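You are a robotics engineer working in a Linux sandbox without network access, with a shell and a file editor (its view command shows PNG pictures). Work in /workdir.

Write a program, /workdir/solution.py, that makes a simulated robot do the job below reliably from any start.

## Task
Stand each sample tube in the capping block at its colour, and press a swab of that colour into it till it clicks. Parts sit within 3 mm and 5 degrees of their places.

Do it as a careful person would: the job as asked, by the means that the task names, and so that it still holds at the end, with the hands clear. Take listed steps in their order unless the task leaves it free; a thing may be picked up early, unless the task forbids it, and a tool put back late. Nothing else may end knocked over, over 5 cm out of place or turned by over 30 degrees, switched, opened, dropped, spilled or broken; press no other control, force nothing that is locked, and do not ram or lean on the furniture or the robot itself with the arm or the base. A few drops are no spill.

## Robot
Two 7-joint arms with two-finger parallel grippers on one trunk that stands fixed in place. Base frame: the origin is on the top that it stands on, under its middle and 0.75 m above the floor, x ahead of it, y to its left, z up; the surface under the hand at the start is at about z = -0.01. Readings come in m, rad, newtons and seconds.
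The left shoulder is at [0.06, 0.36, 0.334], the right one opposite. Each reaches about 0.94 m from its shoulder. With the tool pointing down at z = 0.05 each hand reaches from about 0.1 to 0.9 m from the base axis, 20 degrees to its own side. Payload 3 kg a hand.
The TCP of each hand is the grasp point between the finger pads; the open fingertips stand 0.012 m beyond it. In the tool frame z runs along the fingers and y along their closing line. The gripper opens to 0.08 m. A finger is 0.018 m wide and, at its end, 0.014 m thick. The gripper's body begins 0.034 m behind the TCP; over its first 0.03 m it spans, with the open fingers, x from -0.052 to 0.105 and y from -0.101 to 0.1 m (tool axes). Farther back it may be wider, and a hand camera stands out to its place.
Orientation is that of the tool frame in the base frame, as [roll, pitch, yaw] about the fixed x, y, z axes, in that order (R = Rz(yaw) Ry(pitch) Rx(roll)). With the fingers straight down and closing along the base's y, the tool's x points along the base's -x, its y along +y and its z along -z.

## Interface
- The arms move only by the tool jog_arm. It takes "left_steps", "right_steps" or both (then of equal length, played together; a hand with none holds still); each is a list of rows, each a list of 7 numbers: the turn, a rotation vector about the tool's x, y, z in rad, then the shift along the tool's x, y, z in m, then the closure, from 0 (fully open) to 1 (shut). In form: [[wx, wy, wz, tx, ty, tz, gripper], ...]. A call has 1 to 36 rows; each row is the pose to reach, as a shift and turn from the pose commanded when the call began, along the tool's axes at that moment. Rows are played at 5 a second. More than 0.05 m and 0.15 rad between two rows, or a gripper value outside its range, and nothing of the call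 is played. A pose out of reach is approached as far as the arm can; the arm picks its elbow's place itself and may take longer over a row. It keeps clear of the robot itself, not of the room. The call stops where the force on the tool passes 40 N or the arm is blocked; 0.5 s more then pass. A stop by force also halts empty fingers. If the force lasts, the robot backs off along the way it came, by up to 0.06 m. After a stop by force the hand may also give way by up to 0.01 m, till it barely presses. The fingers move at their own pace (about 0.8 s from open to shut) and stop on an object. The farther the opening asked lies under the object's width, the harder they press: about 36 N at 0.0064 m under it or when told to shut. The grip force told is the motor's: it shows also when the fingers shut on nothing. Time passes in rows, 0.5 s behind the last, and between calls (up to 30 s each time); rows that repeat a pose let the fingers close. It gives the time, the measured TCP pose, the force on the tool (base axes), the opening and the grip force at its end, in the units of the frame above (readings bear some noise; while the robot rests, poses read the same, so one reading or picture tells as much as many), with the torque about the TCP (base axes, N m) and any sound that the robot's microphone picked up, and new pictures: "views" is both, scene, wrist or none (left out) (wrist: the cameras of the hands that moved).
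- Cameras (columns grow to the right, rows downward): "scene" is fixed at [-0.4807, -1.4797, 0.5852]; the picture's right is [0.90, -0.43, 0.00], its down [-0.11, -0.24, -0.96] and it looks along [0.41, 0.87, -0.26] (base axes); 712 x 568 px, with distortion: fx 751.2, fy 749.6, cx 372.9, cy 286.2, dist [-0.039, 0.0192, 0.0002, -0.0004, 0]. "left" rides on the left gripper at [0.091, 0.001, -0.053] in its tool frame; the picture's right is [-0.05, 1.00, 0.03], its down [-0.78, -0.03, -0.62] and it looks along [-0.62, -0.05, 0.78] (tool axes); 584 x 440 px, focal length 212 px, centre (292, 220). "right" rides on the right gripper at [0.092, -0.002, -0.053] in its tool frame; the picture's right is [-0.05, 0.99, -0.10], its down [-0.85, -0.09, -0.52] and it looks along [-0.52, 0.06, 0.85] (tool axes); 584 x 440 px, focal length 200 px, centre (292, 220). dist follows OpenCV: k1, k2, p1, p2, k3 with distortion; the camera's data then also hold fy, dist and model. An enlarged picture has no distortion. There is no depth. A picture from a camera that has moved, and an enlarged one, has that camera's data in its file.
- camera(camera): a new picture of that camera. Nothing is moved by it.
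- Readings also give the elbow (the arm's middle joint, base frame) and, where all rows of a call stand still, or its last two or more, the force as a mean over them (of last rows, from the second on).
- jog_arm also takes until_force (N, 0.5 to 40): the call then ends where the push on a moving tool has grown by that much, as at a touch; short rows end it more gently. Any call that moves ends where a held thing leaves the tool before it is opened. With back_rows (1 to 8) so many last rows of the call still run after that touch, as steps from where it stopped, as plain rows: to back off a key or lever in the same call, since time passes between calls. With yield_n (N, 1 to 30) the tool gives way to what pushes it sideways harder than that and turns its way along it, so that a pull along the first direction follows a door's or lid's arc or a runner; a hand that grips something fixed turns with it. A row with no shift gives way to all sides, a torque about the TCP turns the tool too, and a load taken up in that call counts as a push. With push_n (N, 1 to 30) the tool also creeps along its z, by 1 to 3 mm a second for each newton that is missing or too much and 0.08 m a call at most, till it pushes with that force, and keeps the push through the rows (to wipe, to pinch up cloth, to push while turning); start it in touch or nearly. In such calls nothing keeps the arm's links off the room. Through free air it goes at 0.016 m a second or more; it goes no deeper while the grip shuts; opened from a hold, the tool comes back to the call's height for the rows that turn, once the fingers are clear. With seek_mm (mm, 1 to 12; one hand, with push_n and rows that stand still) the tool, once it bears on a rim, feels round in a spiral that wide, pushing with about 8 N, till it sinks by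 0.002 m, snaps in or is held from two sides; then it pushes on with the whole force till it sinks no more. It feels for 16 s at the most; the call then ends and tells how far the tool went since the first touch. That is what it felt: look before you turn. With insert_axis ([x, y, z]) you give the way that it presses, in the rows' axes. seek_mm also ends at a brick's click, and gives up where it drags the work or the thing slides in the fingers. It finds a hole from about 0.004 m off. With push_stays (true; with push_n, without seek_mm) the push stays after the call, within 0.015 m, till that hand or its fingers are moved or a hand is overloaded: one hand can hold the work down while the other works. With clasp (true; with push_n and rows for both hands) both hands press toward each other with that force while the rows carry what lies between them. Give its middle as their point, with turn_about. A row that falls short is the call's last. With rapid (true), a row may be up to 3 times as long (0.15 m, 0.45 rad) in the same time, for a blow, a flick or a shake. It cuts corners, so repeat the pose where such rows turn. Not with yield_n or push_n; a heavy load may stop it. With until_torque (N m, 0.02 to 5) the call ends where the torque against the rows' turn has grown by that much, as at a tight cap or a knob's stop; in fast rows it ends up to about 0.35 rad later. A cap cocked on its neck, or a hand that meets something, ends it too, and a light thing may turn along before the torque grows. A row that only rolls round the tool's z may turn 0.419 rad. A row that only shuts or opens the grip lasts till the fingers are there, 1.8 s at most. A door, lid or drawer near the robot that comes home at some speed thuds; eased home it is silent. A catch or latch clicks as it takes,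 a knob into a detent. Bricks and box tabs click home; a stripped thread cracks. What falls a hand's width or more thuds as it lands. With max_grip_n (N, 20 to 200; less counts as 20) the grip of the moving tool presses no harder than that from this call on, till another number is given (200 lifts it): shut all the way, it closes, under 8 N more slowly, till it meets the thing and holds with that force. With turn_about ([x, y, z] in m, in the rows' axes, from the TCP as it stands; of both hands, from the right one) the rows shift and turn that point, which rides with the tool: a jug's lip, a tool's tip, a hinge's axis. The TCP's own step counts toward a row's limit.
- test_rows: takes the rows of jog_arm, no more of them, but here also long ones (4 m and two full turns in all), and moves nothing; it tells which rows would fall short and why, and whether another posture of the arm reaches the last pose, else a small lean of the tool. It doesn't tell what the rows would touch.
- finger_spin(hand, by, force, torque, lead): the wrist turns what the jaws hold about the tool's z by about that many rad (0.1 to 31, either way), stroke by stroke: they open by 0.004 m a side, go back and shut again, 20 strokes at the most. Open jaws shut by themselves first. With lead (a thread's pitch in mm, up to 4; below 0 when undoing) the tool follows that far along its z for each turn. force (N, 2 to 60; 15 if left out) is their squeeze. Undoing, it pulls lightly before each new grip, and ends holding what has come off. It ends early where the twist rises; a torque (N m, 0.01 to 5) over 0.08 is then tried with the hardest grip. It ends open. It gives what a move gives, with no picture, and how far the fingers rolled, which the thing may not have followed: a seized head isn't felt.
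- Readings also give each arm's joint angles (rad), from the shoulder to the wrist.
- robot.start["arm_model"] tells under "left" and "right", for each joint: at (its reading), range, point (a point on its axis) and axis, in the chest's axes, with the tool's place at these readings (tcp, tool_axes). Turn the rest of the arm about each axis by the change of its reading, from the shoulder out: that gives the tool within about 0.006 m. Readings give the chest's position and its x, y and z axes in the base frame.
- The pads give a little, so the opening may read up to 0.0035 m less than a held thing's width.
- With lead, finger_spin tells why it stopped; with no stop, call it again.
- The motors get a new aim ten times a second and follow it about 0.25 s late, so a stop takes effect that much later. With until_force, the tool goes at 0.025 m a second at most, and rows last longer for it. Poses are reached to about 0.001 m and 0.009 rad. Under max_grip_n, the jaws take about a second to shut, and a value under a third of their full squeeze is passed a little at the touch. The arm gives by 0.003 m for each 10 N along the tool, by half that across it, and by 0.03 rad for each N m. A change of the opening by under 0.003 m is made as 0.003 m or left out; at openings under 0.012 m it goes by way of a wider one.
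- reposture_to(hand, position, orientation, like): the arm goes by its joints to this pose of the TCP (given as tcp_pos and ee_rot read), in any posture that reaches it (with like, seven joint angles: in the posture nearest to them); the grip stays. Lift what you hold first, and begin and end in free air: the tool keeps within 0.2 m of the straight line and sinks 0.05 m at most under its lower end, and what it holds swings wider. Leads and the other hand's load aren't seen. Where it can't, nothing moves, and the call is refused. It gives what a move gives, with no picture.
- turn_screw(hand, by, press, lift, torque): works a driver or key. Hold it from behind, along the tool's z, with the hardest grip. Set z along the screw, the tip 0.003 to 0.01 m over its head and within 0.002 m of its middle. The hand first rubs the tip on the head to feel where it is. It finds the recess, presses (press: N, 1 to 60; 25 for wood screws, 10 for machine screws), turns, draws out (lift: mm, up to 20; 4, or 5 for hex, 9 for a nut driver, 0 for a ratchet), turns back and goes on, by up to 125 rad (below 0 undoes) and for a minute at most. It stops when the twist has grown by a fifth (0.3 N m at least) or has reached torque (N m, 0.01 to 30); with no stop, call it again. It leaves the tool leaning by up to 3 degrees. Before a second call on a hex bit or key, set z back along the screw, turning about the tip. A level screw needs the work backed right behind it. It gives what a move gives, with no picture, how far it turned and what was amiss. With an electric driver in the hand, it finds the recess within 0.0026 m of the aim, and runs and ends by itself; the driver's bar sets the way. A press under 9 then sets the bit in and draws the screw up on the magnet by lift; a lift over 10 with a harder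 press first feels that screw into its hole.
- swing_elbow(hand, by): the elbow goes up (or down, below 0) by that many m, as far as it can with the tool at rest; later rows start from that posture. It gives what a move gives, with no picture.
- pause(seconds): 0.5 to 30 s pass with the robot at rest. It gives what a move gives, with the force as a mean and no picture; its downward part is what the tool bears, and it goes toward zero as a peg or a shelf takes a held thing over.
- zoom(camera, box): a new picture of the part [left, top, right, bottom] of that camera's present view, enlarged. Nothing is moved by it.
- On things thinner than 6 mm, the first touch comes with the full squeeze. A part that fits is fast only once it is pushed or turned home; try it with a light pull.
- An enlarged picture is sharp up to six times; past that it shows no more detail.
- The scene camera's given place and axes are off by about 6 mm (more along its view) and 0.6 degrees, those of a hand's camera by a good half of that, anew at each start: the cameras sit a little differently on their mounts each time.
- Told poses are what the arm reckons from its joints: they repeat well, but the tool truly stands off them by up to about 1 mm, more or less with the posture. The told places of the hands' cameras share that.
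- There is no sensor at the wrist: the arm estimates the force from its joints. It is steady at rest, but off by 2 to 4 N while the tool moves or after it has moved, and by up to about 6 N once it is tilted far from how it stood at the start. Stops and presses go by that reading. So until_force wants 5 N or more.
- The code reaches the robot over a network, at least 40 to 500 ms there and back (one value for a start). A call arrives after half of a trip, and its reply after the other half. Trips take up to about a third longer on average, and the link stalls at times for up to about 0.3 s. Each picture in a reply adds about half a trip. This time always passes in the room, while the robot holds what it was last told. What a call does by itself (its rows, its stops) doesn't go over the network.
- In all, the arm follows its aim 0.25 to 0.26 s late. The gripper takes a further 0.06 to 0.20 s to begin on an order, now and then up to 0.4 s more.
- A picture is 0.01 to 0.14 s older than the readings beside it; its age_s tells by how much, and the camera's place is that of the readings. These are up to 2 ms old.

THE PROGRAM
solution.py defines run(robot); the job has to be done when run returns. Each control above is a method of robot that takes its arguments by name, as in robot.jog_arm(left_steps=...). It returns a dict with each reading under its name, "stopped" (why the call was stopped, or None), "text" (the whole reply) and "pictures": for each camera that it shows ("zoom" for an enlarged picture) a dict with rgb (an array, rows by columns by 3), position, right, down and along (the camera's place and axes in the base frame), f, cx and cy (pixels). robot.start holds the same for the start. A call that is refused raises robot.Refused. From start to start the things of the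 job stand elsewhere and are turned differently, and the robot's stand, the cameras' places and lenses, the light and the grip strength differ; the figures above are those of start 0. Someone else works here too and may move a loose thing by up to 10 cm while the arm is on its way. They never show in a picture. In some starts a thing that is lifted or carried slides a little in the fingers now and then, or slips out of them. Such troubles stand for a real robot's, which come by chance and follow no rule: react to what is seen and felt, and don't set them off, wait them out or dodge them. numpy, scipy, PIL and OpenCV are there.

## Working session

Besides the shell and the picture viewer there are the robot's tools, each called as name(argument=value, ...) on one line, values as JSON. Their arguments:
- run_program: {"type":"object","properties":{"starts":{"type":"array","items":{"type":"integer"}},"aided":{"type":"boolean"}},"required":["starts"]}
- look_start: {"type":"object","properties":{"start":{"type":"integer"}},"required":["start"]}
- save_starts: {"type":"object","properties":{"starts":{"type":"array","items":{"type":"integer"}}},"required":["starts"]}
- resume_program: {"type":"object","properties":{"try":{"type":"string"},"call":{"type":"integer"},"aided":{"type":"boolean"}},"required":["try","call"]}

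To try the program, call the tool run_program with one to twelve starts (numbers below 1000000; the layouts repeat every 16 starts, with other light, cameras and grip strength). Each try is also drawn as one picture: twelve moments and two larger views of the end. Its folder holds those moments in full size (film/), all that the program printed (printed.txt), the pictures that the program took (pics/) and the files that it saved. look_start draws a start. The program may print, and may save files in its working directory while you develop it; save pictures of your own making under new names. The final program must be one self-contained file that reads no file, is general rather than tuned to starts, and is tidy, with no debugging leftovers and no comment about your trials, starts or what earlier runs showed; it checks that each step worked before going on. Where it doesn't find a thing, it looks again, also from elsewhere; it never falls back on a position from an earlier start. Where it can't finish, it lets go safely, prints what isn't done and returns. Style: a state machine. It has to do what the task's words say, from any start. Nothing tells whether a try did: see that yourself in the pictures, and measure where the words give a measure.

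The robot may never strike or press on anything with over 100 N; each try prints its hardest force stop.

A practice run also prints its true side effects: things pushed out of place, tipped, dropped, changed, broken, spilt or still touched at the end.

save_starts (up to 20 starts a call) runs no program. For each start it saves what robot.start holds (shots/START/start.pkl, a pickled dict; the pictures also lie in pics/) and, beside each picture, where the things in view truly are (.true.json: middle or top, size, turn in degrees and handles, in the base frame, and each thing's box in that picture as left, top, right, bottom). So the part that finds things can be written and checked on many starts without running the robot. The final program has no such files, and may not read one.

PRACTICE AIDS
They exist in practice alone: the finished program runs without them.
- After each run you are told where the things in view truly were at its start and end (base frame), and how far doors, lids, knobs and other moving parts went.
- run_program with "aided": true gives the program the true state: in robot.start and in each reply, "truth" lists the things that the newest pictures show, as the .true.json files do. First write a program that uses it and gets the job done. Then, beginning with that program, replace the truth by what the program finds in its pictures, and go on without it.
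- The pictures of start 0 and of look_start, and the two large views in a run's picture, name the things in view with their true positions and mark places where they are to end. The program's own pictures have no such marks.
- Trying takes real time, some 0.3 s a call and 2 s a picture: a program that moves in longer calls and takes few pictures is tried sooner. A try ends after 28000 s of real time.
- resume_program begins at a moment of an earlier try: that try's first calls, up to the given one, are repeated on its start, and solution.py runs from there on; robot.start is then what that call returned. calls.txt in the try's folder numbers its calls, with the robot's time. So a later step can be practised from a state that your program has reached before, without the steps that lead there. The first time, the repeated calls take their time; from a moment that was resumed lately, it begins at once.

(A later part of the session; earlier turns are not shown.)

run_program(starts=[7], aided=true)

```text
start 7: the program ran to its end; ended at 375 s after 205 calls; force stops 0; side effects: sample tube is still touched; picture: runs/010_start7/film.png
truly, at the start (base frame, m): red sample tube middle [0.309, 0.31, 0.05], turned 134.0 degrees; blue sample tube middle [0.257, 0.307, 0.05], turned 128.0 degrees; green sample tube middle [0.312, 0.266, 0.05], turned -82.0 degrees; red sample tube middle [0.262, 0.219, 0.05], turned 117.0 degrees; blue sample tube middle [0.314, 0.222, 0.05], turned 140.0 degrees; green sample tube middle [0.26, 0.263, 0.05], turned 110.0 degrees; red capped swab middle [0.251, -0.244, 0.066], turned -134.0 degrees; blue capped swab middle [0.236, -0.33, 0.066], turned -27.0 degrees; green capped swab middle [0.287, -0.34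, 0.066], turned -128.0 degrees; red capped swab middle [0.243, -0.287, 0.066], turned 17.0 degrees; blue capped swab middle [0.294, -0.296, 0.066], turned 124.0 degrees; green capped swab middle [0.302, -0.253, 0.066], turned -176.0 degrees; leaflet middle [0.553, 0.022, 0.127], turned -97.0 degrees; taped carton of sample tubes middle [0.634, 0.443, 0.074], turned -97.0 degrees; white tube holder middle [0.286, 0.265, 0.008], turned -87.0 degrees; white swab holder middle [0.269, -0.292, 0.045], turned -100.0 degrees
truly, at the end (base frame, m): red sample tube middle [0.206, -0.027, 0.05], turned 135.0 degrees; blue sample tube middle [0.205, -0.067, 0.074], turned 148.0 degrees; green sample tube middle [0.312, 0.266, 0.05], turned -82.0 degrees; red sample tube middle [0.215, 0.092, 0.05], turned 115.0 degrees; blue sample tube middle [0.213, 0.053, 0.05], turned 140.0 degrees; green sample tube middle [0.26, 0.263, 0.05], turned 110.0 degrees; white swab holder middle [0.269, -0.292, 0.045], turned -100.0 degrees; leaflet middle [0.553, 0.022, 0.127], turned -97.0 degrees; white tube holder middle [0.286, 0.265, 0.008], turned -87.0 degrees
STAND_TUBE: the blue tube did not reach the bottom of its hole
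```

```bash
cd /workdir; grep -v "^  #" $(ls -d runs/* | tail -1)/log.txt | cut -c1-150 | head -90
```

```text
STATE FIND_BLOCK 0.7
blocks [array([ 0.2067, -0.0055,  0.036 ]), array([ 0.2105, -0.0173,  0.036 ]), array([ 0.2226, -0.0169,  0.036 ])]
STATE CALIBRATE 0.9
calib left Block(centre=array([ 0.2083, -0.0075,  0.0303]), yaw=-1.6438158800389955, colours=(0, 2, 1, 0, 2, 1)) [1. 1. 1. 1.] [-0.0005  0.0004  0.007
calib right Block(centre=array([ 0.2089, -0.0079,  0.0299]), yaw=-1.6457026996034787, colours=(0, 2, 1, 0, 2, 1)) [1. 1. 1. 1.] [ 0.001   0.0041 -0.00
STATE SURVEY 3.4
cand blue tube [0.316  0.222  0.1001] 2.37 [0.3156 0.2211 0.1013] 0.89
cand red tube [0.2635 0.219  0.1001] 2.23 [0.2638 0.2186 0.101 ] 0.87
cand green tube [0.313  0.2655 0.1001] 1.41 [0.3132 0.2645 0.1017] 0.56
cand red tube [0.3115 0.309  0.1001] 1.4 [0.309  0.3101 0.1001] 0.61
cand green tube [0.262  0.264  0.1001] 1.17 [0.2614 0.262  0.1014] 0.56
cand blue tube [0.2575 0.3075 0.1001] 0.78 [0.2572 0.3075 0.0997] 0.46
cand green swab [ 0.3025 -0.2535  0.1211] 3.35 [ 0.3023 -0.2534  0.1212] 0.99
cand green swab [ 0.286  -0.3405  0.1211] 3.22 [ 0.2865 -0.3394  0.1216] 0.95
cand blue swab [ 0.295  -0.297   0.1211] 3.16 [ 0.2944 -0.2965  0.1213] 0.96
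cand blue swab [ 0.235  -0.3315  0.1211] 2.95 [ 0.2354 -0.3299  0.1218] 0.93
cand red swab [ 0.2515 -0.2445  0.1211] 2.84 [ 0.2511 -0.244   0.1212] 0.93
cand red swab [ 0.2425 -0.288   0.1211] 2.77 [ 0.2433 -0.2871  0.1213] 0.97
cand blue swab [0.3115 0.177  0.1211] 0.85 [0.3106 0.1758 0.1208] 0.18
cand blue swab [0.298  0.144  0.1211] 0.78 [0.2991 0.1428 0.1211] 0.18
cand red swab [0.253  0.141  0.1211] 0.68 [0.2547 0.1405 0.1212] 0.19
cand red swab [0.3085 0.2745 0.1211] 0.52 [0.3095 0.2733 0.1212] 0.24
cand red swab [0.2665 0.1755 0.1211] 0.52 [0.2687 0.1733 0.121 ] 0.17
cand blue swab [0.2635 0.2715 0.1211] 0.51 [0.2622 0.2705 0.1211] 0.26
cand blue tube [0.3145 0.222  0.1001] 5.05 [0.3156 0.2211 0.1013] 0.9
cand red tube [0.2635 0.219  0.1001] 4.76 [0.2638 0.2184 0.1011] 0.92
cand red tube [0.31   0.3105 0.1001] 2.89 [0.3093 0.31   0.1005] 0.85
cand blue tube [0.2575 0.3075 0.1001] 2.45 [0.2575 0.3072 0.1003] 0.74
cand green tube [0.313  0.2655 0.1001] 2.36 [0.3133 0.2646 0.1016] 0.55
cand green tube [0.262  0.2625 0.1001] 1.93 [0.2615 0.262  0.1014] 0.49
cand red tube [ 0.2425 -0.351   0.1001] 0.6 [ 0.243  -0.3485  0.1   ] 0.14
cand blue tube [ 0.298  -0.36    0.1001] 0.57 [ 0.2943 -0.3579  0.1007] 0.24
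cand green tube [ 0.2905 -0.408   0.1001] 0.55 [ 0.2911 -0.4054  0.1001] 0.1
cand blue tube [ 0.2335 -0.3975  0.1001] 0.55 [ 0.2333 -0.3965  0.1001] 0.06
cand green tube [ 0.307  -0.312   0.1001] 0.54 [ 0.3081 -0.3105  0.1004] 0.17
cand blue tube [0.1915 0.0435 0.1001] 0.51 [0.1889 0.0452 0.1   ] 0.24
cand blue tube [ 0.184  -0.0555  0.1001] 0.5 [ 0.1799 -0.0564  0.1   ] 0.24
cand green swab [ 0.3025 -0.2535  0.1211] 7.43 [ 0.3024 -0.2527  0.1212] 1.0
cand red swab [ 0.2515 -0.2445  0.1211] 6.7 [ 0.2514 -0.2444  0.1203] 0.97
cand green swab [ 0.286  -0.3405  0.1211] 5.74 [ 0.2866 -0.3405  0.1203] 1.0
cand blue swab [ 0.295  -0.297   0.1211] 5.68 [ 0.2946 -0.2972  0.1203] 0.98
cand blue swab [ 0.235  -0.3315  0.1211] 5.3 [ 0.2354 -0.331   0.1205] 0.93
cand red swab [ 0.2425 -0.288   0.1211] 5.2 [ 0.2433 -0.2877  0.1205] 0.97
cand blue swab [0.3115 0.1755 0.1211] 0.98 [0.3128 0.1758 0.121 ] 0.32
cand blue swab [0.313  0.1575 0.1211] 0.82 [0.3114 0.1548 0.1211] 0.19
cand red swab [0.244  0.1635 0.1211] 0.78 [0.2447 0.161  0.121 ] 0.19
cand blue swab [0.298  0.144  0.1211] 0.78 [0.2991 0.1428 0.1211] 0.18
cand blue swab [0.289  0.1665 0.1211] 0.75 [0.2867 0.1643 0.121 ] 0.18
cand red swab [0.253  0.141  0.1211] 0.68 [0.2547 0.1405 0.1212] 0.19
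cand red swab [0.2665 0.1725 0.1211] 0.63 [0.2678 0.1737 0.1212] 0.24
cand red swab [0.268  0.153  0.1211] 0.58 [0.2696 0.1525 0.121 ] 0.19
cand blue swab [0.289  0.2145 0.1211] 0.57 [0.2887 0.2152 0.121 ] 0.18
cand red swab [0.2845 0.2895 0.1211] 0.55 [0.2839 0.2901 0.121 ] 0.18
cand red swab [0.3085 0.2745 0.1211] 0.52 [0.3094 0.2735 0.121 ] 0.24
cand blue swab [0.2635 0.2715 0.1211] 0.51 [0.2621 0.2705 0.121 ] 0.26
loose blue tube [0.3156 0.2211 0.1013] [ 0.0001 -0.0004  1.    ] ERR [ 1.6 -0.8  1.3] tilt 0.0/0
loose red tube [0.2638 0.2184 0.1011] [ 0.0001 -0.0013  1.    ] ERR [ 1.8 -0.5  1.1] tilt 0.1/0
loose red tube [0.3093 0.31   0.1005] [ 0.0002 -0.001   1.    ] ERR [0.3 0.1 0.5] tilt 0.1/0
loose blue tube [0.2575 0.3072 0.1003] [ 0.0008 -0.0009  1.    ] ERR [0.4 0.2 0.3] tilt 0.1/0
loose green swab [ 0.3024 -0.2527  0.1212] [-0.      0.0001  1.    ] ERR [0.4 0.3 0.2] tilt 0.0/0
loose red swab [ 0.2514 -0.2444  0.1203] [ 0.0001 -0.      1.    ] ERR [ 0.4 -0.4 -0.7] tilt 0.0/0
loose green swab [ 0.2866 -0.3405  0.1203] [-0. -0.  1.] ERR [-0.4 -0.5 -0.7] tilt 0.0/0
loose blue swab [ 0.2946 -0.2972  0.1203] [-0.0001 -0.0002  1.    ] ERR [ 0.6 -1.2 -0.7] tilt 0.0/0
loose blue swab [ 0.2354 -0.331   0.1205] [ 0.0001 -0.0001  1.    ] ERR [-0.6 -1.  -0.5] tilt 0.0/0
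loose red swab [ 0.2433 -0.2877  0.1205] [-0.0001 -0.0001  1.    ] ERR [ 0.3 -0.7 -0.5] tilt 0.0/0
STATE CHOOSE 22.7
option right red tube 0 0.01 [ 0.6133  1.2323  0.0881 -0.5342  0.    ] [ 0.4783  1.2388  0.0871 -0.5406  0.    ]
STATE APPROACH 24.4
  upright 0.9
approach red tube [-0.0017 -0.0003 -0.0002] ERR [ 0.4 -0.5  0.9] tilt 0.6/0
STATE GRASP 24.5
  held share 0.95
held [ -0.0295  -0.2801 -12.5206] [ 0.0111  0.     -0.9999] change [-0.2293  0.2031  0.3551] 0.39 ERR [ 0.8 -0.4  0.5] tilt 0.8/0
STATE CARRY 24.5
STATE STAND_TUBE 24.6
  held share 0.88
held [ -0.3354  -0.1459 -12.6448] [ 0.0098 -0.0005 -1.    ] change [-0.306   0.1342 -0.1242] 0.08 ERR [ 0.5 -0.7 -0.1] tilt 0.6/0
aim [ 0.1936 -0.2703 -0.0051]
  held share 0.88
held [ -0.2886  -0.3429 -12.3111] [ 0.0089 -0.     -1.    ] change [ 0.0468 -0.197   0.3337] 0.06 ERR [ 0.7 -1.1  0.7] tilt 0.5/0
aim [ 0.2412 -0.2866 -0.0005]
stand True 0.00027360583283959905
STATE RELEASE 24.9
STATE CHECK 24.9
  upright 0.9
check [-0.0001 -0.0011  0.0001] [-0.0058 -0.0111  0.9999] ERR [ 1.2 -0.5  0.2] tilt 0.7/0
STATE CHOOSE 25.0
option right blue tube 1 0.02 [ 0.6349  1.1567  0.0883 -0.284   0.    ] [ 0.4397  1.2155  0.0871 -0.3429  0.    ]
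STATE APPROACH 25.9
  upright 0.9
```

```bash
cd /workdir && ls && cat build.sh && wc -l src/* dev/devlog.py && cat src/10_geometry.py
```

```text
__pycache__
build.sh
dev
pics
runs
sheet.py
shots
solution.py
src
start0
#!/bin/bash
# ./build.sh dev | final
cd /workdir
if [ "$1" = final ]; then cat src/*.py | grep -v '#DEV$' > solution.py
else cat src/10_geometry.py dev/devlog.py src/[2-9]*.py > solution.py; cp solution.py dev/sol.py; fi
python3 -m py_compile solution.py && wc -l solution.py
  173 src/10_geometry.py
  434 src/20_vision.py
  174 src/30_arm.py
  216 src/40_planner.py
  323 src/50_job.py
   25 dev/devlog.py
 1345 total
"""Stand each sample tube in the capping block at its colour and click a swab into it.

The job is a state machine (see Job). It finds the block, calibrates both hand cameras on
it, surveys the table, and then moves one part at a time: first the tubes, then the swabs.
Every step is checked by sight, force or sound before the next one begins.
Lengths are in metres, angles in radians and forces in newtons.
"""

import enum
import itertools
import re
from dataclasses import dataclass, field, replace
from typing import NamedTuple

import cv2
import numpy as np
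from scipy import ndimage
from scipy.optimize import least_squares
from scipy.spatial.transform import Rotation

# ----------------------------------------------------------------------------------------
# The things of the job
# ----------------------------------------------------------------------------------------

COLOURS = ("red", "green", "blue")  # a colour is the index of its channel in a picture
UP = np.array([0.0, 0.0, 1.0])

HOLE_COUNT = 6
HOLE_PITCH = 0.040
BLOCK_HEIGHT = 0.036
PATCH_SIZE = (0.026, 0.016)  # the colour patch beside a hole: along and across the block
PATCH_OFFSET = 0.026

PART_RADIUS = 0.009
LABEL_SPAN = (0.008, 0.064)  # depths under a tube's mouth
CAP_LENGTH = 0.025           # depths under a swab's top
PLUG_END = 0.033
STICK_END = 0.097


class Kind(NamedTuple):
    name: str
    length: float
    grip_depth: float     # of the TCP under the part's top
    racked_top: float     # heights over the table
    seated_top: float
    holder_height: float


TUBE = Kind("tube", 0.100, 0.013, 0.106, 0.106, 0.028)
SWAB = Kind("swab", 0.110, 0.008, 0.127, 0.131, 0.102)


def unit(vectors):
    return vectors / np.maximum(np.linalg.norm(vectors, axis=-1, keepdims=True), 1e-12)


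def wrap(angle):
    return (angle + np.pi) % (2 * np.pi) - np.pi


def bearing(vector):
    return np.arctan2(vector[1], vector[0])


def level(angle):
    """The level unit vector with this bearing."""
    return np.array([np.cos(angle), np.sin(angle), 0.0])


def at_height(point, z):
    return np.array([point[0], point[1], z])


def flat_distance(a, b):
    return np.linalg.norm((a - b)[..., :2], axis=-1)


def angle_between(a, b):
    return np.arccos(np.clip(a @ b, -1.0, 1.0))


def ramp(value, zero, one):
    return np.clip((value - zero) / (one - zero), 0.0, 1.0)


@dataclass(eq=False)
class Part:
    """A tube or a swab: the middle of its upper end, and its axis from the foot to there."""

    kind: Kind
    colour: int
    top: np.ndarray
    axis: np.ndarray = field(default_factory=UP.copy)

    def at(self, depth):
        return self.top - depth * self.axis

    @property
    def foot(self):
        return self.at(self.kind.length)

    @property
    def tilt(self):
        return angle_between(self.axis, UP)

    def __str__(self):
        return f"{COLOURS[self.colour]} {self.kind.name}"


class Block(NamedTuple):
    """The capping block: the middle of its row of holes, and the bearing of that row."""

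    centre: np.ndarray
    yaw: float
    colours: tuple

    @property
    def along(self):
        return level(self.yaw)

    @property
    def across(self):
        """From the patches to the holes."""
        return level(self.yaw + np.pi / 2)

    @property
    def table(self):
        return self.centre[2] - BLOCK_HEIGHT

    def hole(self, slot):
        return self.centre + (slot - (HOLE_COUNT - 1) / 2) * HOLE_PITCH * self.along

    def patch(self, slot):
        return self.hole(slot) - PATCH_OFFSET * self.across

    def nudged(self, change):
        return Block(self.centre + change[:3], self.yaw + change[3], self.colours)


class Pose(NamedTuple):
    """A place of the TCP; the columns of axes are the tool's x, y and z."""

    position: np.ndarray
    axes: np.ndarray

    @classmethod
    def downward(cls, position, heading, lean=0.0):
        """The camera looks toward the heading, and a positive lean swings the tips that way."""
        turn = Rotation.from_euler("ZY", [heading, -lean]).as_matrix()
        return cls(np.array(position, float), turn * [-1.0, 1.0, -1.0])

    @property
    def heading(self):
        return wrap(bearing(self.axes[:, 1]) - np.pi / 2)

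    @property
    def lean(self):
        return np.arctan2(self.axes[:, 2] @ level(self.heading), -self.axes[2, 2])

    def shifted(self, shift):
        return Pose(self.position + shift, self.axes)

    def at_height(self, z):
        return Pose(at_height(self.position, z), self.axes)

    def to_base(self, part):
        return replace(part, top=self.position + self.axes @ part.top, axis=self.axes @ part.axis)

    def to_tool(self, part):
        return replace(part, top=(part.top - self.position) @ self.axes, axis=part.axis @ self.axes)
```

```bash
cd /workdir && cat src/20_vision.py | head -420
```

```text
# ----------------------------------------------------------------------------------------
# Cameras and pictures
# ----------------------------------------------------------------------------------------

def purity(rgb):
    """How purely red, green and blue each pixel is, whatever its brightness."""
    r, g, b = np.moveaxis(rgb, -1, 0)
    excess = np.stack([r - np.maximum(g, b) - abs(g - b) / 2,
                       g - np.maximum(r, b) - abs(r - b) / 2,
                       b - np.maximum(r, g)], axis=-1)
    return np.maximum(excess, 0) / (np.maximum(rgb, 0) + 10)


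def sample(image, pixels, outside=0.0):
    """The image's values at a 2-D array of pixel positions."""
    pixels = pixels.astype(np.float32)
    return cv2.remap(image, pixels[..., 0], pixels[..., 1], cv2.INTER_LINEAR,
                     borderMode=cv2.BORDER_CONSTANT, borderValue=(outside,) * 3)


class View:
    """A picture with its geometry, corrected by what is known of its camera's mounting."""

    def __init__(self, picture, camera):
        self.camera = camera
        self.rgb = picture["rgb"].astype(np.float32)
        self.size = np.array(self.rgb.shape[1::-1])
        self.focal = picture["f"]
        self.middle = np.array([picture["cx"], picture["cy"]])
        self.told_eye = np.array(picture["position"], float)
        self.told_axes = np.array([picture["right"], picture["down"], picture["along"]], float)
        pure = purity(cv2.GaussianBlur(self.rgb, (0, 0), 0.7))
        self.paint = ramp(pure, np.float32([0.22, 0.16, 0.13]), np.float32([0.42, 0.30, 0.28]))

    @property
    def eye(self):
        return self.told_eye + self.camera.shift @ self.told_axes

    def project(self, points):
        local = (points - self.eye) @ (self.camera.turn @ self.told_axes).T
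        return self.middle + self.focal * local[..., :2] / np.maximum(local[..., 2:], 1e-3)

    def on_level(self, pixels, z):
        """Where the rays of these pixels meet the height z."""
        local = np.c_[(pixels - self.middle) / self.focal, np.ones(len(pixels))]
        rays = local @ (self.camera.turn @ self.told_axes)
        return self.eye + rays * (z - self.eye[2]) / np.minimum(rays[:, 2:], -1e-3)

    def shows(self, pixels):
        return np.all((pixels >= 0) & (pixels <= self.size - 1), axis=-1)

    def scale(self, point):
        """Pixels to the metre at this point."""
        return self.focal / max((point - self.eye) @ self.told_axes[2], 1e-3)

    def paint_at(self, points, outside=0.0):
        return sample(self.paint, self.project(points), outside)


class Camera:
    """The scene camera, or the camera of a hand whose pose is given by mount()."""

    MAX_ZOOM = 5.0

    def __init__(self, robot, name, mount=lambda: Pose(np.zeros(3), np.eye(3))):
        self.robot = robot
        self.name = name
        self.mount = mount
        self.correct(np.zeros(6))
        self.first_pose = mount()
        self.first_view = View(robot.start["pictures"][name], self)

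    def correct(self, error):
        self.turn = Rotation.from_rotvec(error[:3]).as_matrix()
        self.shift = np.array(error[3:])

    def take(self, low=-np.inf, high=np.inf):
        """A picture of the box between two pixels; by default of the whole field."""
        size = self.first_view.size
        low, high = np.clip(low, 0, size), np.clip(high, 0, size)
        half = size / 2 * max(np.max((high - low) / size), 1 / self.MAX_ZOOM)
        middle = np.clip((low + high) / 2, half, size - half)
        box = [int(round(edge)) for edge in (*(middle - half), *(middle + half))]
        return View(self.robot.zoom(camera=self.name, box=box)["pictures"]["zoom"], self)

    def look_at(self, points, margin):
        """A picture that is just large enough for these points and a margin round them."""
        around = np.array(points)[:, None] + margin * np.r_[np.eye(3), -np.eye(3)]
        pose = self.mount()
        local = (around.reshape(-1, 3) - pose.position) @ pose.axes
        pixels = self.first_view.project(self.first_pose.position + local @ self.first_pose.axes.T)
        return self.take(pixels.min(axis=0), pixels.max(axis=0))


# ----------------------------------------------------------------------------------------
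# Fitting the outlines of coloured shapes
# ----------------------------------------------------------------------------------------

def border(points, tangent, outward, colour):
    """Rows of an outline: a point, the outline's direction there, the way out, the colour."""
    zeros = np.zeros_like(points)
    return np.c_[points, zeros + tangent, zeros + outward, zeros[:, 0] + colour]


def block_outline(block):
    steps = np.linspace(-0.35, 0.35, 4)[:, None]
    long_side, short_side = PATCH_SIZE[0] * block.along, PATCH_SIZE[1] * block.across
    return np.vstack([
        border(block.patch(slot) + sign * out / 2 + steps * side, unit(side), sign * unit(out), colour)
        for slot, colour in enumerate(block.colours)
        for out, side in ((long_side, short_side), (short_side, long_side))
        for sign in (1, -1)])


def part_outline(part, eye):
    """The outline of a tube's label or a swab's cap, as seen from the eye."""
    offset = eye - part.top
    aside = offset - part.axis * (offset @ part.axis)
    front = unit(aside)
    side = np.cross(part.axis, front)
    angles = np.linspace(-1.1, 1.1, 15)[:, None]
    spokes = np.cos(angles) * front + np.sin(angles) * side
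    tangents = np.cos(angles) * side - np.sin(angles) * front

    def arc(depth, radius, outward):
        return border(part.at(depth) + radius * spokes, tangents, outward * part.axis, part.colour)

    def flanks(depths):
        graze = min(PART_RADIUS / np.linalg.norm(aside), 1.0)
        normals = [graze * front + sign * np.sqrt(1 - graze ** 2) * side for sign in (1, -1)]
        return [border(part.at(depths[:, None]) + PART_RADIUS * normal, part.axis, normal, part.colour)
                for normal in normals]

    if part.kind is TUBE:
        # Only the label's two ends are coloured all round; between them it has a white field.
        upper, lower = LABEL_SPAN
        band = np.linspace(0.001, 0.003, 3)
        return np.vstack([arc(upper, PART_RADIUS, 1), arc(lower, PART_RADIUS, -1),
                          *flanks(np.r_[upper + band, lower - band])])
    bevel = 0.0005
    crown = np.copysign(PART_RADIUS - bevel, -(offset @ part.axis))
    return np.vstack([arc(bevel, crown, 1), arc(CAP_LENGTH, PART_RADIUS, -1),
                      *flanks(np.linspace(0.003, CAP_LENGTH - 0.002, 10))])


def trace(view, outline, reach):
    """Seeks the colour's edge within reach (pixels) of each outline point.

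    Gives the edges' pixels, the normals along which they were sought, and which were found.
    """
    points = outline[:, :3]
    pixels = view.project(points)
    normals = unit(view.project(points + 1e-4 * outline[:, 3:6]) - pixels)[:, ::-1] * [1, -1]
    outward = view.project(points + 1e-4 * outline[:, 6:9]) - pixels
    normals *= np.sign(np.sum(outward * normals, axis=1, keepdims=True))

    offsets = np.arange(-reach - 4, reach + 4.01, 0.5)
    spots = pixels[:, None] + offsets[:, None] * normals[:, None]
    profiles = sample(view.rgb, spots)
    rows = np.arange(len(points))
    slope = np.linalg.norm(ndimage.gaussian_filter1d(profiles, 1.5, axis=1, order=1), axis=2)
    pure = purity(ndimage.gaussian_filter1d(profiles, 1.5, axis=1))[rows, :, outline[:, 9].astype(int)]
    drop = np.roll(pure, 5, axis=1) - np.roll(pure, -5, axis=1)
    peaks = (slope >= np.roll(slope, 1, axis=1)) & (slope > np.roll(slope, -1, axis=1))
    strength = slope * np.minimum(drop, 0.3) * (peaks & (drop > 0.1) & (abs(offsets) <= reach))

    best = strength.argmax(axis=1)
    found = (strength[rows, best] > 0) & view.shows(spots).all(axis=1)
    before, peak, after = (slope[rows, best + step] for step in (-1, 0, 1))
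    distance = offsets[best] + 0.25 * (after - before) / np.maximum(2 * peak - before - after, 1e-6)
    return pixels + (distance * found)[:, None] * normals, normals, found


def fit_outline(views, outline_of, spread, reach):
    """The change, of about the given spread, that lays outline_of(change, view) on the edges.

    Edges are first sought within reach (metres). Also gives, for each view, the share of the
    outline that lies on an edge in the end.
    """
    spread = np.array(spread)
    change = np.zeros(len(spread))

    def gaps(change, view, edges):
        pixels, normals, found = edges
        return np.sum((view.project(outline_of(change, view)[:, :3]) - pixels) * normals, axis=1)[found]

    def misfit(change, traced):
        scaled = np.concatenate([gaps(change, view, edges) / width for view, edges, width in traced])
        return np.r_[np.sign(scaled) * np.sqrt(np.log1p(scaled ** 2)), change / spread]

    for fraction in (1.0, 0.5, 0.2, 0.0):
        traced = []
        for view in views:
            outline = outline_of(change, view)
            pixels = np.clip(fraction * reach * view.scale(outline[:, :3].mean(axis=0)), 2.5, 40)
            traced.append((view, trace(view, outline, pixels), pixels / 5))
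        change = least_squares(misfit, change, x_scale=spread, args=(traced,), max_nfev=12).x
    return change, [np.sum(abs(gaps(change, view, edges)) < 1.2) / len(edges[2])
                    for view, edges, _ in traced]


def nudged(part, change, pivot):
    """The part shifted by change[:3] and tipped by change[3:] about a depth on its axis."""
    axis = unit(part.axis + change[3:] - part.axis * (change[3:] @ part.axis))
    return replace(part, top=part.at(pivot) + change[:3] + pivot * axis, axis=axis)


def fit_part(views, part, shift, tip, pivot=0.0, reach=0.004):
    """The part as the views show it, and how well each view agrees.

    It is expected to have shifted by about shift (x, y, z) and tipped by about tip.
    """
    change, shares = fit_outline(
        views, lambda change, view: part_outline(nudged(part, change, pivot), view.eye),
        [*shift, tip, tip, tip], reach)
    return nudged(part, change, pivot), shares


def outline_contrast(view, outline, gap):
    """How much more of its colour lies just inside the outline than just outside it."""
    step = gap * outline[:, 6:9]
    inside, outside = view.paint_at(np.array([outline[:, :3] - step, outline[:, :3] + step]))
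    return np.mean((inside - outside)[np.arange(len(outline)), outline[:, 9].astype(int)])


# ----------------------------------------------------------------------------------------
# Finding things
# ----------------------------------------------------------------------------------------

WORK_AREA = np.array([[-0.05, -0.75], [0.80, 0.75]])


def in_work_area(points):
    return np.all((points[..., :2] > WORK_AREA[0]) & (points[..., :2] < WORK_AREA[1]), axis=-1)


def level_grid(low, high, step, z):
    xs, ys = np.arange(low[0], high[0], step), np.arange(low[1], high[1], step)
    return np.stack([*np.meshgrid(xs, ys, indexing="ij"), np.full((len(xs), len(ys)), z)], axis=-1)


def find_patches(view, z):
    """Places and colours of the blobs that could be patches of the block at the height z."""
    places, colours = [], []
    for colour in range(len(COLOURS)):
        mask = (view.paint[..., colour] > 0.5).astype(np.uint8)
        _, _, stats, middles = cv2.connectedComponentsWithStats(mask)
        for pixel_count, middle in zip(stats[1:, cv2.CC_STAT_AREA], middles[1:]):
            if pixel_count < 8:
                continue
            place, right, below = view.on_level(middle + np.array([[0, 0], [1, 0], [0, 1]]), z)
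            area = pixel_count * abs(np.cross(right - place, below - place)[2])
            if in_work_area(place) and 0.45 < area / np.prod(PATCH_SIZE) < 1.6:
                places.append(place)
                colours.append(colour)
    return np.array(places), np.array(colours)


def find_block(view, z):
    """The block, where the view shows its whole row of patches at about the height z."""
    places, colours = find_patches(view, z)
    best_error, block = 0.004, None
    for first, last in itertools.permutations(places, 2):
        row = last - first
        across = np.cross(UP, unit(row))
        # The patches lie on the side of the holes that faces the worker.
        if across[0] < 0 or abs(np.linalg.norm(row) / (HOLE_COUNT - 1) / HOLE_PITCH - 1) > 0.12:
            continue
        distances = flat_distance(np.linspace(first, last, HOLE_COUNT)[:, None], places)
        error = distances.min(axis=1).max()
        if error < best_error:
            best_error = error
            block = Block((first + last) / 2 + PATCH_OFFSET * across, bearing(row),
                          tuple(int(colour) for colour in colours[distances.argmin(axis=1)]))
    return block


def calibrate_on_block(camera, views, block):
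    """Corrects the camera's mounting so that all views agree on the block, and gives that."""
    def outline_of(change, _):
        camera.correct(change[4:])
        return block_outline(block.nudged(change))

    change, shares = fit_outline(views, outline_of, [0.02] * 3 + [0.1] + [0.003] * 3 + [0.003] * 3, 0.010)
    camera.correct(change[4:])
    return block.nudged(change), shares


def colour_clusters(view, table):
    """Boxes (pixels) round the largest groups of coloured things in the work area."""
    rows, columns = np.nonzero(view.paint.max(axis=2) > 0.8)
    near = in_work_area(view.on_level(np.c_[columns, rows], table + 0.06))
    mask = np.zeros(view.rgb.shape[:2], np.uint8)
    mask[rows[near], columns[near]] = 1
    count, groups, stats, _ = cv2.connectedComponentsWithStats(cv2.dilate(mask, np.ones((25, 25), np.uint8)))
    weights = np.bincount(groups[mask > 0], minlength=count)
    return [(stats[group, :2], stats[group, :2] + stats[group, 2:4])
            for group in np.argsort(-weights)[:4] if weights[group] >= 15]


def upright_score(view, kind, tops):
    """For a grid of places: how much each colour looks like an upright part with its top there."""
    front = unit((view.eye - tops) * [1, 1, 0])
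    side = np.cross(UP, front)

    def paint(depth, angle, radius=PART_RADIUS, outside=0.0):
        spoke = np.cos(angle) * front + np.sin(angle) * side
        return view.paint_at(tops - depth * UP + radius * spoke, outside)

    def end(depth, inward):
        return np.mean([paint(depth + inward, angle) - paint(depth - inward, angle, outside=1.0)
                        for angle in (-0.9, 0.0, 0.9)], axis=0)

    def flanks(depth):
        return np.min([paint(depth, angle, 0.007) - paint(depth, angle, 0.012, 1.0) / 2
                       for angle in (-1.3, 1.3)], axis=0)

    if kind is TUBE:
        upper, lower = LABEL_SPAN
        body = np.max([paint((upper + lower) / 2, angle) for angle in (-1.1, 0.0, 1.1)], axis=0)
        return (2 * end(upper, 0.002) + end(lower, -0.002) + body / 2 + flanks(upper + 0.003) / 2) / 4
    crown = np.mean([paint(0.0, angle, 0.006) - paint(0.0, angle, 0.012, 1.0)
                     for angle in (2.2, np.pi, -2.2)], axis=0)
    return (crown + end(CAP_LENGTH, -0.003) + flanks(0.012)) / 3 * paint(0.0, 0.0, 0.0)


def confirm(views, guess, tip):
    """Fits a guessed part in the views that show it; gives it with its support, 0 to 1."""
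    showing = [view for view in views if view.shows(view.project(guess.top))]
    showing = sorted(showing, key=lambda view: -outline_contrast(view, part_outline(guess, view.eye), 0.002))[:3]
    if len(showing) < 2:
        return guess, 0.0
    part, _ = fit_part(showing, guess, (0.003, 0.003, 0.0005), tip, reach=0.003)
    shares = sorted(fit_part([view], part, (0.001, 0.001, 0.0002), 0.002, reach=0.002)[1][0] for view in showing)
    return part, np.mean(shares[-2:])


def find_upright(views, kind, z):
    """The parts of this kind that stand upright with their tops at the height z."""
    step = 0.0015
    grid = level_grid(*WORK_AREA, step, z)
    scores = {}
    for view in views:
        coarse = view.paint_at(grid[::4, ::4] - 0.012 * UP).max(axis=2) > 0.5
        for window in ndimage.find_objects(ndimage.label(ndimage.binary_dilation(coarse, iterations=4))[0]):
            window = tuple(slice(4 * span.start, 4 * span.stop) for span in window)
            score = cv2.dilate(upright_score(view, kind, grid[window]), np.ones((3, 3), np.uint8))
            best = scores.setdefault(tuple(view.told_eye.round(2)), np.zeros(grid.shape, np.float32))
            best[window] = np.maximum(best[window], score)
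    if len(scores) < 2:
        return []
    votes = cv2.blur(np.sum(np.square(list(scores.values())), axis=0), (3, 3))
    strongest = votes.max(axis=2)
    peaks = np.argwhere((strongest == ndimage.maximum_filter(strongest, 15)) & (strongest > 0.5))
    parts = []
    for i, j in sorted(peaks, key=lambda peak: -strongest[tuple(peak)])[:3 * HOLE_COUNT]:
        guess = Part(kind, int(votes[i, j].argmax()), grid[i, j])
        if all(flat_distance(guess.top, other.top) > 2 * PART_RADIUS for other in parts):
            part, support = confirm(views, guess, 0.001)
            log("cand", guess, guess.top, round(float(strongest[i, j]), 2), part.top, round(support, 2))  #DEV
            if support > 0.55:
                parts.append(part)
    return parts


def painted_depth(kind):
    return LABEL_SPAN[1] if kind is TUBE else CAP_LENGTH


def best_match(view, candidates, gap):
    return max(candidates, key=lambda part: outline_contrast(view, part_outline(part, view.eye), gap))


def locate_upright(view, part):
    """A part that stands within a few millimetres of where it was, or None."""
    offsets = np.linspace(-0.006, 0.006, 7)
    guess = best_match(view, [replace(part, top=part.top + (x, y, 0), axis=UP) for x in offsets for y in offsets], 0.0015)
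    seen, (share,) = fit_part([view], guess, (0.003, 0.003, 0.0003), 0.01 if part.kind is TUBE else 0.002, reach=0.003)
    log("  upright", round(share, 2))  #DEV
    return seen if share > 0.4 else None


def locate_block(view, block):
    """The block as this one view shows it, which takes out the arm's own small errors."""
    change, _ = fit_outline([view], lambda change, _: block_outline(block.nudged(change)),
                            (0.001, 0.001, 0.0001, 0.0005), 0.003)
    return block.nudged(change)


def stick_end(view, swab):
    """The pixel at which a swab's wooden stick meets its cotton, or None where that is unclear."""
    depths = np.arange(PLUG_END + 0.012, STICK_END + 0.03, 0.0005)
    side = unit(np.cross(swab.axis, view.eye - swab.top))
    slants = np.linspace(-0.03, 0.03, 25)[:, None, None]
    pixels = view.project(swab.at(depths[:, None]) + slants * depths[:, None] * side)
    r, g, b = np.moveaxis(sample(cv2.GaussianBlur(view.rgb, (0, 0), 0.8), pixels), -1, 0)
    warmth, yellow = (r - b) / (r + 10), (g - b) / (r + 10)
    wood = (warmth > 0.6 * np.median(warmth[10:15, :30])) & (yellow > 0.06)
    lengths = np.argmin(ndimage.binary_closing(np.pad(wood, ((0, 0), (4, 0)), constant_values=True), np.ones((1, 5)))[:, 4:], axis=1)
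    longest = np.flatnonzero(lengths >= lengths.max() - 2)
    return pixels[longest[len(longest) // 2], lengths.max()]


def locate_held(view, pose, held):
    """How a part sits between the pads (tool frame), given how it sat before; None if unseen."""
    def moved(part, change):
        turn = Rotation.from_rotvec([change[3], change[4], 0]).as_matrix()
        return replace(part, top=turn @ part.top + change[:3], axis=turn @ part.axis)

    def fitted(guess):
        change, (share,) = fit_outline(
            [view], lambda change, _: part_outline(pose.to_base(moved(guess, change)), view.eye),
            (0.0005, 0.0005, 0.0005, 0.004, 0.01), 0.002)
        return moved(guess, change), share

    seen, share = fitted(held)
    log("  held share", round(share, 2))  #DEV
    return seen if share > 0.5 else None
```

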